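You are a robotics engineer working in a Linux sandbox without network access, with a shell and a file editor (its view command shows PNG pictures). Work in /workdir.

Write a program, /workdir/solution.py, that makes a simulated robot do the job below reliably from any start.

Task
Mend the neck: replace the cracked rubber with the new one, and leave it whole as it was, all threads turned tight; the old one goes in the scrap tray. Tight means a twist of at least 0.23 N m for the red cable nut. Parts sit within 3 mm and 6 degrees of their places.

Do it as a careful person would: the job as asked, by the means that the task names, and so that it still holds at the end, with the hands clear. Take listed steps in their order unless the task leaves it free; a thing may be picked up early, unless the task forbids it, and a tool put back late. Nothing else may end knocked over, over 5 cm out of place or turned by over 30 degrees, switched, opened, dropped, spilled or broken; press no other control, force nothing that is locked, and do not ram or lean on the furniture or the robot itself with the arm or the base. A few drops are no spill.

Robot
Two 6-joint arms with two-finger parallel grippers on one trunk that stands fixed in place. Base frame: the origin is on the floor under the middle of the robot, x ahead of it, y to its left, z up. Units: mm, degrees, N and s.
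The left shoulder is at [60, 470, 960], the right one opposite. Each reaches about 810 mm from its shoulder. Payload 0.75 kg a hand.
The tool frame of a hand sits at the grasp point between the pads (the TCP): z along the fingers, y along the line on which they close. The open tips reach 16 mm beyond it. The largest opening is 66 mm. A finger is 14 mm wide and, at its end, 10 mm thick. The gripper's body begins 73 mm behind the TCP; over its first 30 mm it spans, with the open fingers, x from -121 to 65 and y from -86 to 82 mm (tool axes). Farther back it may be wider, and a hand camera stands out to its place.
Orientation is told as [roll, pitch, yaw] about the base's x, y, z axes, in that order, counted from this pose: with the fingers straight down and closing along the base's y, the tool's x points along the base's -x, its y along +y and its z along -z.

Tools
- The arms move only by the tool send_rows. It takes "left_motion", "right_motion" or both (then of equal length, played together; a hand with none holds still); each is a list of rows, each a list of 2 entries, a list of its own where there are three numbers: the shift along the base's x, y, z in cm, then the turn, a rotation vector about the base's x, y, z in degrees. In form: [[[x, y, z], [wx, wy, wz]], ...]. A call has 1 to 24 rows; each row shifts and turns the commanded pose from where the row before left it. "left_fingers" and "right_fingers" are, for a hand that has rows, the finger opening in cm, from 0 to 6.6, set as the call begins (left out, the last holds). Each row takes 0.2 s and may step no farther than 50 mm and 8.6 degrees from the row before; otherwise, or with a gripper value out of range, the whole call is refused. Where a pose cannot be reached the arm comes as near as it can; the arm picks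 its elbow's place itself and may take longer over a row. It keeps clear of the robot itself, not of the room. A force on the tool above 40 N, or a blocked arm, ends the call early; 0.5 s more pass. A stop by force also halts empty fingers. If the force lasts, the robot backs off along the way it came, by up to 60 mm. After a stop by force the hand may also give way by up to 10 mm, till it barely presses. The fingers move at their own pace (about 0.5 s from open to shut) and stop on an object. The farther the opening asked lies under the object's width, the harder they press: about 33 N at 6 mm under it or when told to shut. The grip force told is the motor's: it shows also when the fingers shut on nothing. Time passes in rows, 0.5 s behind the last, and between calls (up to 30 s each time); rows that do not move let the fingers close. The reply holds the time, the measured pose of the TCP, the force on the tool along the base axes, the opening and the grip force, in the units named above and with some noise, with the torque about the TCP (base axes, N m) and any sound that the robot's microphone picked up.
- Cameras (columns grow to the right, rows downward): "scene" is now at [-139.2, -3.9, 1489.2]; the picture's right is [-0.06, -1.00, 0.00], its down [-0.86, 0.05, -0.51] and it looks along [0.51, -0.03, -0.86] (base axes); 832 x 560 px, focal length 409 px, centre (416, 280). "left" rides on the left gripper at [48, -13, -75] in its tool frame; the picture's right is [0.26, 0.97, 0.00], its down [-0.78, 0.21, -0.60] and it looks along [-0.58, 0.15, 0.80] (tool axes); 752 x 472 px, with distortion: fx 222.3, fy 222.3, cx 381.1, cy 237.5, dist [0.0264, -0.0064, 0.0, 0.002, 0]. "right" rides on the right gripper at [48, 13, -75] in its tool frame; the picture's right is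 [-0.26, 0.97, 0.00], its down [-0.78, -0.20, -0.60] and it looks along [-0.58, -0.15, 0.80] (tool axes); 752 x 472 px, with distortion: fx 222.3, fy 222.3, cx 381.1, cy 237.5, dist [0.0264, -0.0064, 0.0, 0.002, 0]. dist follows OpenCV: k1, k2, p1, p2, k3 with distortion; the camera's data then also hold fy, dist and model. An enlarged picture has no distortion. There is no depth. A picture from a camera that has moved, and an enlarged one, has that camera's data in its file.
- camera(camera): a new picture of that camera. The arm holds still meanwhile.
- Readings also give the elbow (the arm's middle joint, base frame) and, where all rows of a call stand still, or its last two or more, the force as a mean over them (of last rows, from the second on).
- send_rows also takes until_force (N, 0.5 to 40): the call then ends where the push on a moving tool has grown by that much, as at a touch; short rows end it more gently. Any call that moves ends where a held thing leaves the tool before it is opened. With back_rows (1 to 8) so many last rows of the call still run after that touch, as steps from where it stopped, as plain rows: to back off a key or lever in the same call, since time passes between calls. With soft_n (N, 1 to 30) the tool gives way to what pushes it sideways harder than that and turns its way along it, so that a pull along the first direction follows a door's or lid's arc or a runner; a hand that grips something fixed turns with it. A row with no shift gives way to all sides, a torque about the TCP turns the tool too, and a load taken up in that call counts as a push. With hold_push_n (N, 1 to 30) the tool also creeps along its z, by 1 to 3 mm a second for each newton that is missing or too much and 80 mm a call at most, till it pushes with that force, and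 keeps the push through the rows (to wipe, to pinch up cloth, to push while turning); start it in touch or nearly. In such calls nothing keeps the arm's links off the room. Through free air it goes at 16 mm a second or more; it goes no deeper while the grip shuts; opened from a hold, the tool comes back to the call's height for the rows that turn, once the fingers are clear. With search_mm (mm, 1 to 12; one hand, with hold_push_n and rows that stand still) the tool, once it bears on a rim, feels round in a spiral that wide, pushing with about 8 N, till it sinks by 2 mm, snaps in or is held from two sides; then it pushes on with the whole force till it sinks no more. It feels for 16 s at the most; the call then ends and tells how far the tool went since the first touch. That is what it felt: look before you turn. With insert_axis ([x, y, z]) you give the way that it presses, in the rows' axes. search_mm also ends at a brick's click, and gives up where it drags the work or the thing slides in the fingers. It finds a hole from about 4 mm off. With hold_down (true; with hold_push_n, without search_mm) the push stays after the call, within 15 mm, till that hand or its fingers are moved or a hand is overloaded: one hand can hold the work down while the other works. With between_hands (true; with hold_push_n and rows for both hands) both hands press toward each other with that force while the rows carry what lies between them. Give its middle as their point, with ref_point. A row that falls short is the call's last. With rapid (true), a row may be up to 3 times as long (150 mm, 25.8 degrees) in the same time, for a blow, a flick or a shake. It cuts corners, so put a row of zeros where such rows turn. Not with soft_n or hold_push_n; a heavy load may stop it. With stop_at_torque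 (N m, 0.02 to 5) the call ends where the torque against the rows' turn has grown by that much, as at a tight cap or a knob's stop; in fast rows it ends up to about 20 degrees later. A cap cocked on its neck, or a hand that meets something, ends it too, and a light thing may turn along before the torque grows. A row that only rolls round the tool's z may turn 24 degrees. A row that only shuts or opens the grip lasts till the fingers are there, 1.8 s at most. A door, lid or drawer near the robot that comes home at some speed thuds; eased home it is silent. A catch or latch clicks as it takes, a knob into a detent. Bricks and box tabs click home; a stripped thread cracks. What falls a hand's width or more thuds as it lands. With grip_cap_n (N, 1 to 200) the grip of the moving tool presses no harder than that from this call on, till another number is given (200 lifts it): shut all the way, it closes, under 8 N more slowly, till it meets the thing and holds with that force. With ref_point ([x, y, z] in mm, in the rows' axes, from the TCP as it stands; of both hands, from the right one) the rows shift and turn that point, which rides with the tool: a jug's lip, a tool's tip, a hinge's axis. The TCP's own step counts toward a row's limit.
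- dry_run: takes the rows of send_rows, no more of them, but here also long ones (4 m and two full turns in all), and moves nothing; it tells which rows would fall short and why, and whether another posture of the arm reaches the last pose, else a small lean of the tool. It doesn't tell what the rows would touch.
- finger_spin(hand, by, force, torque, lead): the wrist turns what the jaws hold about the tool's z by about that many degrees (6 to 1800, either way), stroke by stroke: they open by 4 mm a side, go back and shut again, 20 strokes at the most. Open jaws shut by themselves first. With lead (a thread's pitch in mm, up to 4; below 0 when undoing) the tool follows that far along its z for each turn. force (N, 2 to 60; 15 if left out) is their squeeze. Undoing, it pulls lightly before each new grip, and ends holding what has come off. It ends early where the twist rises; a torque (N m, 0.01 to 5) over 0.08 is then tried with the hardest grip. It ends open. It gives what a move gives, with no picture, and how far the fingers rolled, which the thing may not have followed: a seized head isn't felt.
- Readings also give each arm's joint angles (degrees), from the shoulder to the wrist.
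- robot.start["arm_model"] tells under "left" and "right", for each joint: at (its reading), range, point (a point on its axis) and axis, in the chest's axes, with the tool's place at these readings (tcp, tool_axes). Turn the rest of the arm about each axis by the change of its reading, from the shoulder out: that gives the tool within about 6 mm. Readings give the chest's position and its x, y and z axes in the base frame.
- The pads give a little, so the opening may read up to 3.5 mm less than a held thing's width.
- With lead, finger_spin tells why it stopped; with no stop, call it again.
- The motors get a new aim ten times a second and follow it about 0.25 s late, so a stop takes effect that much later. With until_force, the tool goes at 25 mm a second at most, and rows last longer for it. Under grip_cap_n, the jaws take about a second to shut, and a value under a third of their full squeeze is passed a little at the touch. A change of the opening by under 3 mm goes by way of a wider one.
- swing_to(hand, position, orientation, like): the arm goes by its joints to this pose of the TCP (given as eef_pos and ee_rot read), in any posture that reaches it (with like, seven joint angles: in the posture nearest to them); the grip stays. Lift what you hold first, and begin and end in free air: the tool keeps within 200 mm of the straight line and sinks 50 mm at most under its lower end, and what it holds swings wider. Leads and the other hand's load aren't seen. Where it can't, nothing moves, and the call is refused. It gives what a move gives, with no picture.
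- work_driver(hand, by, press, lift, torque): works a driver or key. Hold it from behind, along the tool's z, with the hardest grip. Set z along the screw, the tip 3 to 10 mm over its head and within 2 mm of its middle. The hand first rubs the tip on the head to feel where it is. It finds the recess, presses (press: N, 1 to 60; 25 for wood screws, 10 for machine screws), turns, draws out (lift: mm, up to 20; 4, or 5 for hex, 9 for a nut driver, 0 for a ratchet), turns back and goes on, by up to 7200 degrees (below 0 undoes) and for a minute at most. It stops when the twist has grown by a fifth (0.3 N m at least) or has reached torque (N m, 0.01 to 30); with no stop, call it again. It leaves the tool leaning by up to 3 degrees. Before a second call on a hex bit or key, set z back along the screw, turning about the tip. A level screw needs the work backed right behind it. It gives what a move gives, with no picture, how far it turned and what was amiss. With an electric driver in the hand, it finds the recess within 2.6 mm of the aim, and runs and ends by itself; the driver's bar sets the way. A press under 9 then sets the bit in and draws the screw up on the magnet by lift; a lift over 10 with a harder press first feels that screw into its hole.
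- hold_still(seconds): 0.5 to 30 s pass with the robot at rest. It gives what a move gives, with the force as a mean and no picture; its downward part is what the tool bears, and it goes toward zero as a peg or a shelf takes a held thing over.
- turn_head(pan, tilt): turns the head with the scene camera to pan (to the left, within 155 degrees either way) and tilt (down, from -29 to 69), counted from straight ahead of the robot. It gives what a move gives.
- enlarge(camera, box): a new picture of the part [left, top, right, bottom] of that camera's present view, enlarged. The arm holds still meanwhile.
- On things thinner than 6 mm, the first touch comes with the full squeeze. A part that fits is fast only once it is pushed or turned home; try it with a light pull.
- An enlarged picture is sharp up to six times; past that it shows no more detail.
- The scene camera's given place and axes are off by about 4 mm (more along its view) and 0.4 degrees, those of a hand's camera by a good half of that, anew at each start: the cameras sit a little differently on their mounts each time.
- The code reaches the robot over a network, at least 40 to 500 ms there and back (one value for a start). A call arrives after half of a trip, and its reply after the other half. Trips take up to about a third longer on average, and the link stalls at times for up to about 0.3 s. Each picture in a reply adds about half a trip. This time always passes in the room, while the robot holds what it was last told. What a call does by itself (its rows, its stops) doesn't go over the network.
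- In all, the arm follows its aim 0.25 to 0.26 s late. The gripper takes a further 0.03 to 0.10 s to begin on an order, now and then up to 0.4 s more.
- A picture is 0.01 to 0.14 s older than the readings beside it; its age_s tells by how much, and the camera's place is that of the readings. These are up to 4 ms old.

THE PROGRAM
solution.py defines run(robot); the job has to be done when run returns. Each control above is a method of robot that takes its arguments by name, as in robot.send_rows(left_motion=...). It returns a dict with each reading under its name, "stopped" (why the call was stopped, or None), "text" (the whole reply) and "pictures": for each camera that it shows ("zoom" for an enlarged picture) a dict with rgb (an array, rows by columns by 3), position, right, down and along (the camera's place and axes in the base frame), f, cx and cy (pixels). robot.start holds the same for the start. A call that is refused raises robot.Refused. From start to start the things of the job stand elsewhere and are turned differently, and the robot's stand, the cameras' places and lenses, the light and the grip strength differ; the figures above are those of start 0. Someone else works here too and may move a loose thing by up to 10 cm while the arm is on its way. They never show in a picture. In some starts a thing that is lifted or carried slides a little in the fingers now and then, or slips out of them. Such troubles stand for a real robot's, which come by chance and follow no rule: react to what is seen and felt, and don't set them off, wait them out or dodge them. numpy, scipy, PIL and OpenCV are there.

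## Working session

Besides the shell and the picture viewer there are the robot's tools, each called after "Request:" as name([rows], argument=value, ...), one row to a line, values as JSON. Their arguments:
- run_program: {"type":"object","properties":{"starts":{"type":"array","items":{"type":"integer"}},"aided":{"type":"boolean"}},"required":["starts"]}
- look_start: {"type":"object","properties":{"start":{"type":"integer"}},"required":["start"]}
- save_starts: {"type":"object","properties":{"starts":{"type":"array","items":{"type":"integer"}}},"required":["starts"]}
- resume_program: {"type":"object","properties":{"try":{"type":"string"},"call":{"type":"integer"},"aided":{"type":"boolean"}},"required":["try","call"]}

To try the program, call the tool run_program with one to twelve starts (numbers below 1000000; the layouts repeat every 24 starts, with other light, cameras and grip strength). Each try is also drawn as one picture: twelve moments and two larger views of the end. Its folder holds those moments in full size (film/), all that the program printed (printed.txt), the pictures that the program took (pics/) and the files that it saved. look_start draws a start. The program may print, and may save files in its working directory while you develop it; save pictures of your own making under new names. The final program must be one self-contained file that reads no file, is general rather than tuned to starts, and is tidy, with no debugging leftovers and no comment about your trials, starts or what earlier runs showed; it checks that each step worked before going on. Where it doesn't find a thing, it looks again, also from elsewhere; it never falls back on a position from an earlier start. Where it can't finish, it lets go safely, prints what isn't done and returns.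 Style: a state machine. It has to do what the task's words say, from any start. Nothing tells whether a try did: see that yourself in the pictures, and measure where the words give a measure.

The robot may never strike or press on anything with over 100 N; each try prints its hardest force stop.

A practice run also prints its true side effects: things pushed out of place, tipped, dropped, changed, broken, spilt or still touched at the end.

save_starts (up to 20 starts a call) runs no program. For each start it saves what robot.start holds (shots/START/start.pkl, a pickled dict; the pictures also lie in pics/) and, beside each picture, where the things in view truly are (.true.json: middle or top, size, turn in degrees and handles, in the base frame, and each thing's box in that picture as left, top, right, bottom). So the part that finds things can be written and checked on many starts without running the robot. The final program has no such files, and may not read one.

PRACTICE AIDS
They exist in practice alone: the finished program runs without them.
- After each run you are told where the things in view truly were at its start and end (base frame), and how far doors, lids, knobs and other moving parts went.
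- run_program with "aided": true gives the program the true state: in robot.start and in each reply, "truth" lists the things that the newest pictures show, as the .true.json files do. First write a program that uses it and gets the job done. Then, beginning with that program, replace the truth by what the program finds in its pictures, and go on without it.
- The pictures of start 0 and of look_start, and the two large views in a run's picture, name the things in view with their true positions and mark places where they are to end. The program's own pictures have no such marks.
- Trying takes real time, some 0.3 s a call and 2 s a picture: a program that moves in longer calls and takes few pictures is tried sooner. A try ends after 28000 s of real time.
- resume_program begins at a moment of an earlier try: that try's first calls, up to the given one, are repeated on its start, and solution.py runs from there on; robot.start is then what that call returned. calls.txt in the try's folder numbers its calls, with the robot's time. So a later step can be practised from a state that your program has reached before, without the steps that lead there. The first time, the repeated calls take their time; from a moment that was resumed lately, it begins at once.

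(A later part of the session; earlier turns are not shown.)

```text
truly, parts that move: brown mailer right inner wall turns from 90 (shut) to 0 (open) degrees: -0 at the start, -0 to -0 on the way, -0 at the end; brown mailer right wall top turns from 90 (shut) to 0 (open) degrees: -0 at the start, -0 to -0 on the way, -0 at the end; brown mailer right front ear turns from 90 (shut) to 0 (open) degrees: -0 at the start, -0 to -0 on the way, -0 at the end; brown mailer right outer wall turns from 90 (shut) to 0 (open) degrees: -0 at the start, -0 to -0 on the way, -0 at the end; brown mailer front wall turns from 90 (shut) to 0 (open) degrees: 0 at the start, 0 to 0 on the way, 0 at the end; brown mailer right back ear turns from 90 (shut) to 0 (open) degrees: 0 at the start, 0 to 0 on the way, 0 at the end; brown mailer right lid wing turns from 90 (shut) to 0 (open) degrees: 0 at the start, 0 to 0 on the way, 0 at the end
The neck is mended and the cracked rubber lies in the scrap tray.

start 1007: the program ran to its end; ended at 794 s after 364 calls; force stops 0; side effects: none; picture: runs/030_start1007/film.png
truly, at the start (base frame, mm): rubber middle [435.0, 123.0, 780.0], turned -90.0 degrees; neck disc middle [435.0, 123.0, 792.0], turned -90.0 degrees; rubber middle [435.0, 123.0, 805.0], turned -90.0 degrees; neck disc middle [435.0, 123.0, 817.0], turned -90.0 degrees; rubber middle [485.0, 317.0, 748.0], turned 137.0 degrees; neck disc middle [435.0, 123.0, 842.0], turned -90.0 degrees; rubber middle [435.0, 123.0, 855.0], turned -90.0 degrees; blue head plate middle [435.0, 123.0, 869.0], turned -90.0 degrees; cable bushing middle [435.0, 123.0, 882.0], turned -90.0 degrees; red cable nut middle [435.0, 123.0, 897.0], turned -90.0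 degrees; cracked rubber middle [435.0, 123.0, 830.0], turned -90.0 degrees; neck scrap top [475.0, -22.0, 744.0], turned -90.0 degrees; scrap tray middle [475.0, -22.0, 752.0], turned -90.0 degrees; load cell middle [469.0, 423.0, 758.0], turned -90.0 degrees; brown mailer right inner wall middle [329.0, 440.0, 741.0], turned to -0.0 degrees (shut 90.0, open 0.0); brown mailer right wall top middle [329.0, 467.0, 741.0], turned to -0.0 degrees (shut 90.0, open 0.0)
truly, at the end (base frame, mm): rubber middle [435.0, 123.0, 780.0], turned -90.0 degrees; neck disc middle [435.0, 123.0, 792.0], turned -90.0 degrees; rubber middle [435.0, 123.0, 805.0], turned -90.0 degrees; neck disc middle [435.0, 123.0, 817.0], turned -90.0 degrees; rubber middle [435.0, 122.0, 829.0], turned 114.0 degrees; neck disc middle [435.0, 122.0, 842.0], turned -90.0 degrees; rubber middle [435.0, 122.0, 854.0], turned -90.0 degrees; blue head plate middle [435.0, 122.0, 868.0], turned -91.0 degrees; cable bushing middle [435.0, 122.0, 881.0], turned -91.0 degrees; red cable nut middle [435.0, 123.0, 897.0], turned -111.0 degrees; cracked rubber middle [474.0, -23.0, 752.0], turned -97.0 degrees; neck scrap top [476.0, -24.0, 744.0], turned -90.0 degrees; brown mailer right inner wall middle [329.0, 440.0, 741.0], turned to -0.0 degrees (shut 90.0, open 0.0); brown mailer right wall top middle [329.0, 467.0, 741.0], turned to -0.0 degrees (shut 90.0, open 0.0); brown mailer right front ear middle [262.0, 504.0, 741.0], turned to -0.0 degrees (shut 90.0, open 0.0); brown mailer right outer wall middle [329.0, 495.0, 741.0], turned to -0.0 degrees (shut 90.0, open 0.0)
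truly, parts that move: brown mailer right inner wall turns from 90 (shut) to 0 (open) degrees: -0 at the start, -0 to -0 on the way, -0 at the end; brown mailer right wall top turns from 90 (shut) to 0 (open) degrees: -0 at the start, -0 to -0 on the way, -0 at the end; brown mailer right front ear turns from 90 (shut) to 0 (open) degrees: -0 at the start, -0 to -0 on the way, -0 at the end; brown mailer right outer wall turns from 90 (shut) to 0 (open) degrees: -0 at the start, -0 to -0 on the way, -0 at the end; brown mailer right back ear turns from 90 (shut) to 0 (open) degrees: 0 at the start, 0 to 0 on the way, 0 at the end; brown mailer right lid wing turns from 90 (shut) to 0 (open) degrees: 0 at the start, 0 to 0 on the way, 0 at the end
The neck is mended and the cracked rubber lies in the scrap tray.

start 1008: the program ran to its end; ended at 823 s after 402 calls; force stops 0; side effects: none; picture: runs/030_start1008/film.png
truly, at the start (base frame, mm): rubber middle [435.0, 123.0, 780.0], turned -90.0 degrees; neck disc middle [435.0, 123.0, 792.0], turned -90.0 degrees; rubber middle [435.0, 123.0, 805.0], turned -90.0 degrees; neck disc middle [435.0, 123.0, 817.0], turned -90.0 degrees; rubber middle [555.0, 186.0, 748.0], turned 151.0 degrees; neck disc middle [435.0, 123.0, 842.0], turned -90.0 degrees; rubber middle [435.0, 123.0, 855.0], turned -90.0 degrees; blue head plate middle [435.0, 123.0, 869.0], turned -90.0 degrees; cable bushing middle [435.0, 123.0, 882.0], turned -90.0 degrees; red cable nut middle [435.0, 123.0, 897.0], turned -90.0 degrees; cracked rubber middle [435.0, 123.0, 830.0], turned -90.0 degrees; neck scrap top [475.0, -22.0, 744.0], turned -90.0 degrees; scrap tray middle [475.0, -22.0, 752.0], turned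 -90.0 degrees; load cell middle [469.0, 423.0, 758.0], turned -90.0 degrees; brown mailer right inner wall middle [329.0, 440.0, 741.0], turned to -0.0 degrees (shut 90.0, open 0.0); brown mailer right wall top middle [329.0, 467.0, 741.0], turned to -0.0 degrees (shut 90.0, open 0.0)
truly, at the end (base frame, mm): rubber middle [435.0, 123.0, 780.0], turned -90.0 degrees; neck disc middle [435.0, 123.0, 792.0], turned -90.0 degrees; rubber middle [435.0, 123.0, 805.0], turned -90.0 degrees; neck disc middle [435.0, 123.0, 817.0], turned -90.0 degrees; rubber middle [435.0, 123.0, 829.0], turned 144.0 degrees; neck disc middle [435.0, 123.0, 842.0], turned -90.0 degrees; rubber middle [434.0, 123.0, 854.0], turned -90.0 degrees; blue head plate middle [435.0, 123.0, 868.0], turned -90.0 degrees; cable bushing middle [435.0, 123.0, 881.0], turned -92.0 degrees; red cable nut middle [435.0, 123.0, 897.0], turned 83.0 degrees; cracked rubber middle [475.0, -22.0, 752.0], turned -97.0 degrees; neck scrap top [475.0, -21.0, 744.0], turned -90.0 degrees; brown mailer right inner wall middle [329.0, 440.0, 741.0], turned to -0.0 degrees (shut 90.0, open 0.0); brown mailer right wall top middle [329.0, 467.0, 741.0], turned to -0.0 degrees (shut 90.0, open 0.0); brown mailer right front ear middle [262.0, 505.0, 741.0], turned to -0.0 degrees (shut 90.0, open 0.0); brown mailer right outer wall middle [329.0, 495.0, 741.0], turned to -0.0 degrees (shut 90.0, open 0.0)
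truly, parts that move: brown mailer right inner wall turns from 90 (shut) to 0 (open) degrees: -0 at the start, -0 to -0 on the way, -0 at the end; brown mailer right wall top turns from 90 (shut) to 0 (open) degrees: -0 at the start, -0 to -0 on the way, -0 at the end; brown mailer right front ear turns from 90 (shut) to 0 (open) degrees: -0 at the start, -0 to -0 on the way, -0 at the end; brown mailer right outer wall turns from 90 (shut) to 0 (open) degrees: -0 at the start, -0 to -0 on the way, -0 at the end; brown mailer right lid wing turns from 90 (shut) to 0 (open) degrees: 0 at the start, 0 to 0 on the way, 0 at the end; brown mailer right back ear turns from 90 (shut) to 0 (open) degrees: 0 at the start, 0 to 0 on the way, 0 at the end
Setback in fetch: the fingers did not get the rubber
The neck is mended and the cracked rubber lies in the scrap tray.

start 1009: the program ran to its end; ended at 835 s after 410 calls; force stops 0; side effects: none; picture: runs/030_start1009/film.png
truly, at the start (base frame, mm): rubber middle [435.0, 73.0, 780.0], turned -90.0 degrees; neck disc middle [435.0, 73.0, 792.0], turned -90.0 degrees; rubber middle [435.0, 73.0, 805.0], turned -90.0 degrees; neck disc middle [435.0, 73.0, 817.0], turned -90.0 degrees; rubber middle [307.0, 40.0, 748.0], turned 131.0 degrees; neck disc middle [435.0, 73.0, 842.0], turned -90.0 degrees; rubber middle [435.0, 73.0, 855.0], turned -90.0 degrees; blue head plate middle [435.0, 73.0, 869.0], turned -90.0 degrees; cable bushing middle [435.0, 73.0, 882.0], turned -90.0 degrees; red cable nut middle [435.0, 73.0, 897.0], turned -90.0 degrees; cracked rubber middle [435.0, 73.0, 830.0], turned -90.0 degrees; neck scrap top [475.0, -72.0, 744.0], turned -90.0 degrees; load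 cell middle [469.0, 373.0, 758.0], turned -90.0 degrees; brown mailer right inner wall middle [329.0, 390.0, 741.0], turned to -0.0 degrees (shut 90.0, open 0.0); scrap tray middle [475.0, -72.0, 752.0], turned -90.0 degrees; brown mailer right wall top middle [329.0, 417.0, 741.0], turned to -0.0 degrees (shut 90.0, open 0.0)
truly, at the end (base frame, mm): rubber middle [435.0, 73.0, 780.0], turned -90.0 degrees; neck disc middle [435.0, 73.0, 792.0], turned -90.0 degrees; rubber middle [435.0, 73.0, 805.0], turned -90.0 degrees; neck disc middle [435.0, 73.0, 817.0], turned -90.0 degrees; rubber middle [436.0, 73.0, 829.0], turned 174.0 degrees; neck disc middle [435.0, 73.0, 842.0], turned -91.0 degrees; rubber middle [435.0, 72.0, 854.0], turned -90.0 degrees; blue head plate middle [435.0, 73.0, 868.0], turned -90.0 degrees; cable bushing middle [436.0, 73.0, 881.0], turned -89.0 degrees; red cable nut middle [435.0, 73.0, 897.0], turned 97.0 degrees; cracked rubber middle [474.0, -72.0, 752.0], turned -96.0 degrees; neck scrap top [475.0, -72.0, 744.0], turned -90.0 degrees; brown mailer right front ear middle [262.0, 455.0, 741.0], turned to -0.0 degrees (shut 90.0, open 0.0); brown mailer right inner wall middle [329.0, 390.0, 741.0], turned to -0.0 degrees (shut 90.0, open 0.0); brown mailer right wall top middle [329.0, 417.0, 741.0], turned to -0.0 degrees (shut 90.0, open 0.0); brown mailer right outer wall middle [329.0, 445.0, 741.0], turned to -0.0 degrees (shut 90.0, open 0.0)
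truly, parts that move: brown mailer right inner wall turns from 90 (shut) to 0 (open) degrees: -0 at the start, -0 to -0 on the way, -0 at the end; brown mailer right wall top turns from 90 (shut) to 0 (open) degrees: -0 at the start, -0 to -0 on the way, -0 at the end; brown mailer right front ear turns from 90 (shut) to 0 (open) degrees: -0 at the start, -0 to -0 on the way, -0 at the end; brown mailer right outer wall turns from 90 (shut) to 0 (open) degrees: -0 at the start, -0 to -0 on the way, -0 at the end; brown mailer right lid wing turns from 90 (shut) to 0 (open) degrees: 0 at the start, 0 to 0 on the way, 0 at the end; brown mailer right back ear turns from 90 (shut) to 0 (open) degrees: 0 at the start, 0 to 0 on the way, 0 at the end
Setback in lay_down: stopped in row 14 (left hand): the held thing left the tool; the commanded pose is now the measured one
The neck is mended and the cracked rubber lies in the scrap tray.

start 1010: the program ran to its end; ended at 735 s after 367 calls; force stops 0; side effects: none; picture: runs/030_start1010/film.png
truly, at the start (base frame, mm): rubber middle [435.0, 73.0, 780.0], turned -90.0 degrees; neck disc middle [435.0, 73.0, 792.0], turned -90.0 degrees; rubber middle [435.0, 73.0, 805.0], turned -90.0 degrees; neck disc middle [435.0, 73.0, 817.0], turned -90.0 degrees; rubber middle [377.0, 196.0, 748.0], turned -12.0 degrees; neck disc middle [435.0, 73.0, 842.0], turned -90.0 degrees; rubber middle [435.0, 73.0, 855.0], turned -90.0 degrees; blue head plate middle [435.0, 73.0, 869.0], turned -90.0 degrees; cable bushing middle [435.0, 73.0, 882.0], turned -90.0 degrees; red cable nut middle [435.0, 73.0, 897.0], turned -90.0 degrees; cracked rubber middle [435.0, 73.0, 830.0], turned -90.0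 degrees; neck scrap top [475.0, -72.0, 744.0], turned -90.0 degrees; scrap tray middle [475.0, -72.0, 752.0], turned -90.0 degrees; brown mailer right inner wall middle [329.0, 390.0, 741.0], turned to -0.0 degrees (shut 90.0, open 0.0); load cell middle [469.0, 373.0, 758.0], turned -90.0 degrees
truly, at the end (base frame, mm): rubber middle [435.0, 73.0, 780.0], turned -90.0 degrees; neck disc middle [435.0, 73.0, 792.0], turned -90.0 degrees; rubber middle [435.0, 73.0, 804.0], turned -90.0 degrees; neck disc middle [435.0, 73.0, 817.0], turned -90.0 degrees; rubber middle [435.0, 73.0, 829.0], turned -15.0 degrees; neck disc middle [436.0, 73.0, 842.0], turned -90.0 degrees; rubber middle [436.0, 73.0, 854.0], turned -91.0 degrees; blue head plate middle [435.0, 73.0, 868.0], turned -90.0 degrees; cable bushing middle [436.0, 73.0, 881.0], turned -87.0 degrees; red cable nut middle [435.0, 73.0, 897.0], turned -106.0 degrees; cracked rubber middle [477.0, -74.0, 752.0], turned -96.0 degrees; neck scrap top [475.0, -72.0, 744.0], turned -90.0 degrees; brown mailer right front ear middle [262.0, 455.0, 741.0], turned to -0.0 degrees (shut 90.0, open 0.0); brown mailer right inner wall middle [329.0, 390.0, 741.0], turned to -0.0 degrees (shut 90.0, open 0.0); brown mailer right wall top middle [329.0, 417.0, 741.0], turned to -0.0 degrees (shut 90.0, open 0.0); brown mailer right outer wall middle [329.0, 445.0, 741.0], turned to -0.0 degrees (shut 90.0, open 0.0)
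truly, parts that move: brown mailer right inner wall turns from 90 (shut) to 0 (open) degrees: -0 at the start, -0 to -0 on the way, -0 at the end; brown mailer right front ear turns from 90 (shut) to 0 (open) degrees: -0 at the start, -0 to -0 on the way, -0 at the end; brown mailer right wall top turns from 90 (shut) to 0 (open) degrees: -0 at the start, -0 to -0 on the way, -0 at the end; brown mailer right outer wall turns from 90 (shut) to 0 (open) degrees: -0 at the start, -0 to -0 on the way, -0 at the end; brown mailer front wall turns from 90 (shut) to 0 (open) degrees: 0 at the start, 0 to 0 on the way, 0 at the end; brown mailer right back ear turns from 90 (shut) to 0 (open) degrees: 0 at the start, 0 to 0 on the way, 0 at the end; brown mailer right lid wing turns from 90 (shut) to 0 (open) degrees: 0 at the start, 0 to 0 on the way, 0 at the end
The neck is mended and the cracked rubber lies in the scrap tray.

start 1011: the program ran to its end; ended at 867 s after 399 calls; force stops 0; side effects: none; picture: runs/030_start1011/film.png
truly, at the start (base frame, mm): rubber middle [485.0, 73.0, 780.0], turned -90.0 degrees; neck disc middle [485.0, 73.0, 792.0], turned -90.0 degrees; rubber middle [485.0, 73.0, 805.0], turned -90.0 degrees; neck disc middle [485.0, 73.0, 817.0], turned -90.0 degrees; rubber middle [368.0, 256.0, 748.0], turned 126.0 degrees; neck disc middle [485.0, 73.0, 842.0], turned -90.0 degrees; rubber middle [485.0, 73.0, 855.0], turned -90.0 degrees; blue head plate middle [485.0, 73.0, 869.0], turned -90.0 degrees; cable bushing middle [485.0, 73.0, 882.0], turned -90.0 degrees; red cable nut middle [485.0, 73.0, 897.0], turned -90.0 degrees; cracked rubber middle [485.0, 73.0, 830.0], turned -90.0 degrees;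 neck scrap top [525.0, -72.0, 744.0], turned -90.0 degrees; scrap tray middle [525.0, -72.0, 752.0], turned -90.0 degrees; brown mailer right inner wall middle [379.0, 390.0, 741.0], turned to -0.0 degrees (shut 90.0, open 0.0); brown mailer right wall top middle [379.0, 417.0, 741.0], turned to -0.0 degrees (shut 90.0, open 0.0); load cell middle [519.0, 373.0, 758.0], turned -90.0 degrees
truly, at the end (base frame, mm): rubber middle [485.0, 73.0, 780.0], turned -90.0 degrees; neck disc middle [485.0, 73.0, 792.0], turned -90.0 degrees; rubber middle [485.0, 73.0, 804.0], turned -90.0 degrees; neck disc middle [485.0, 73.0, 817.0], turned -90.0 degrees; rubber middle [486.0, 72.0, 829.0], turned 117.0 degrees; neck disc middle [486.0, 73.0, 842.0], turned -90.0 degrees; rubber middle [485.0, 73.0, 854.0], turned -90.0 degrees; blue head plate middle [485.0, 72.0, 868.0], turned -90.0 degrees; cable bushing middle [486.0, 73.0, 881.0], turned -93.0 degrees; red cable nut middle [485.0, 73.0, 897.0], turned 74.0 degrees; cracked rubber middle [526.0, -71.0, 752.0], turned -116.0 degrees; neck scrap top [526.0, -71.0, 744.0], turned -90.0 degrees; brown mailer right front ear middle [312.0, 455.0, 741.0], turned to -0.0 degrees (shut 90.0, open 0.0); brown mailer right inner wall middle [379.0, 390.0, 741.0], turned to -0.0 degrees (shut 90.0, open 0.0); brown mailer right wall top middle [379.0, 417.0, 741.0], turned to -0.0 degrees (shut 90.0, open 0.0); brown mailer right outer wall middle [379.0, 445.0, 741.0], turned to -0.0 degrees (shut 90.0, open 0.0)
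truly, parts that move: brown mailer right inner wall turns from 90 (shut) to 0 (open) degrees: -0 at the start, -0 to -0 on the way, -0 at the end; brown mailer right wall top turns from 90 (shut) to 0 (open) degrees: -0 at the start, -0 to -0 on the way, -0 at the end; brown mailer right front ear turns from 90 (shut) to 0 (open) degrees: -0 at the start, -0 to -0 on the way, -0 at the end; brown mailer right outer wall turns from 90 (shut) to 0 (open) degrees: -0 at the start, -0 to -0 on the way, -0 at the end; brown mailer right back ear turns from 90 (shut) to 0 (open) degrees: 0 at the start, 0 to 0 on the way, 0 at the end; brown mailer right lid wing turns from 90 (shut) to 0 (open) degrees: 0 at the start, 0 to 0 on the way, 0 at the end
The neck is mended and the cracked rubber lies in the scrap tray.
```

```bash
cd /workdir; ls runs/030_start1009; tail -22 runs/030_start1009/calls.txt | cut -c1-260
```

```text
calls.txt
film
film.png
pics
printed.txt
solution.py
389 799.1 s send_rows
390 801.9 s send_rows
391 802.9 s send_rows
392 805.0 s send_rows
393 806.0 s send_rows
394 808.8 s send_rows
395 809.8 s send_rows
396 812.0 s send_rows
397 813.0 s send_rows
398 813.8 s swing_to
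399 816.2 s send_rows
400 817.7 s send_rows
401 819.6 s send_rows
402 820.6 s send_rows
403 821.4 s swing_to
404 823.2 s send_rows
405 824.0 s swing_to
406 829.2 s send_rows
407 830.0 s send_rows
408 830.1 s enlarge
409 834.8 s send_rows
410 834.9 s enlarge
```

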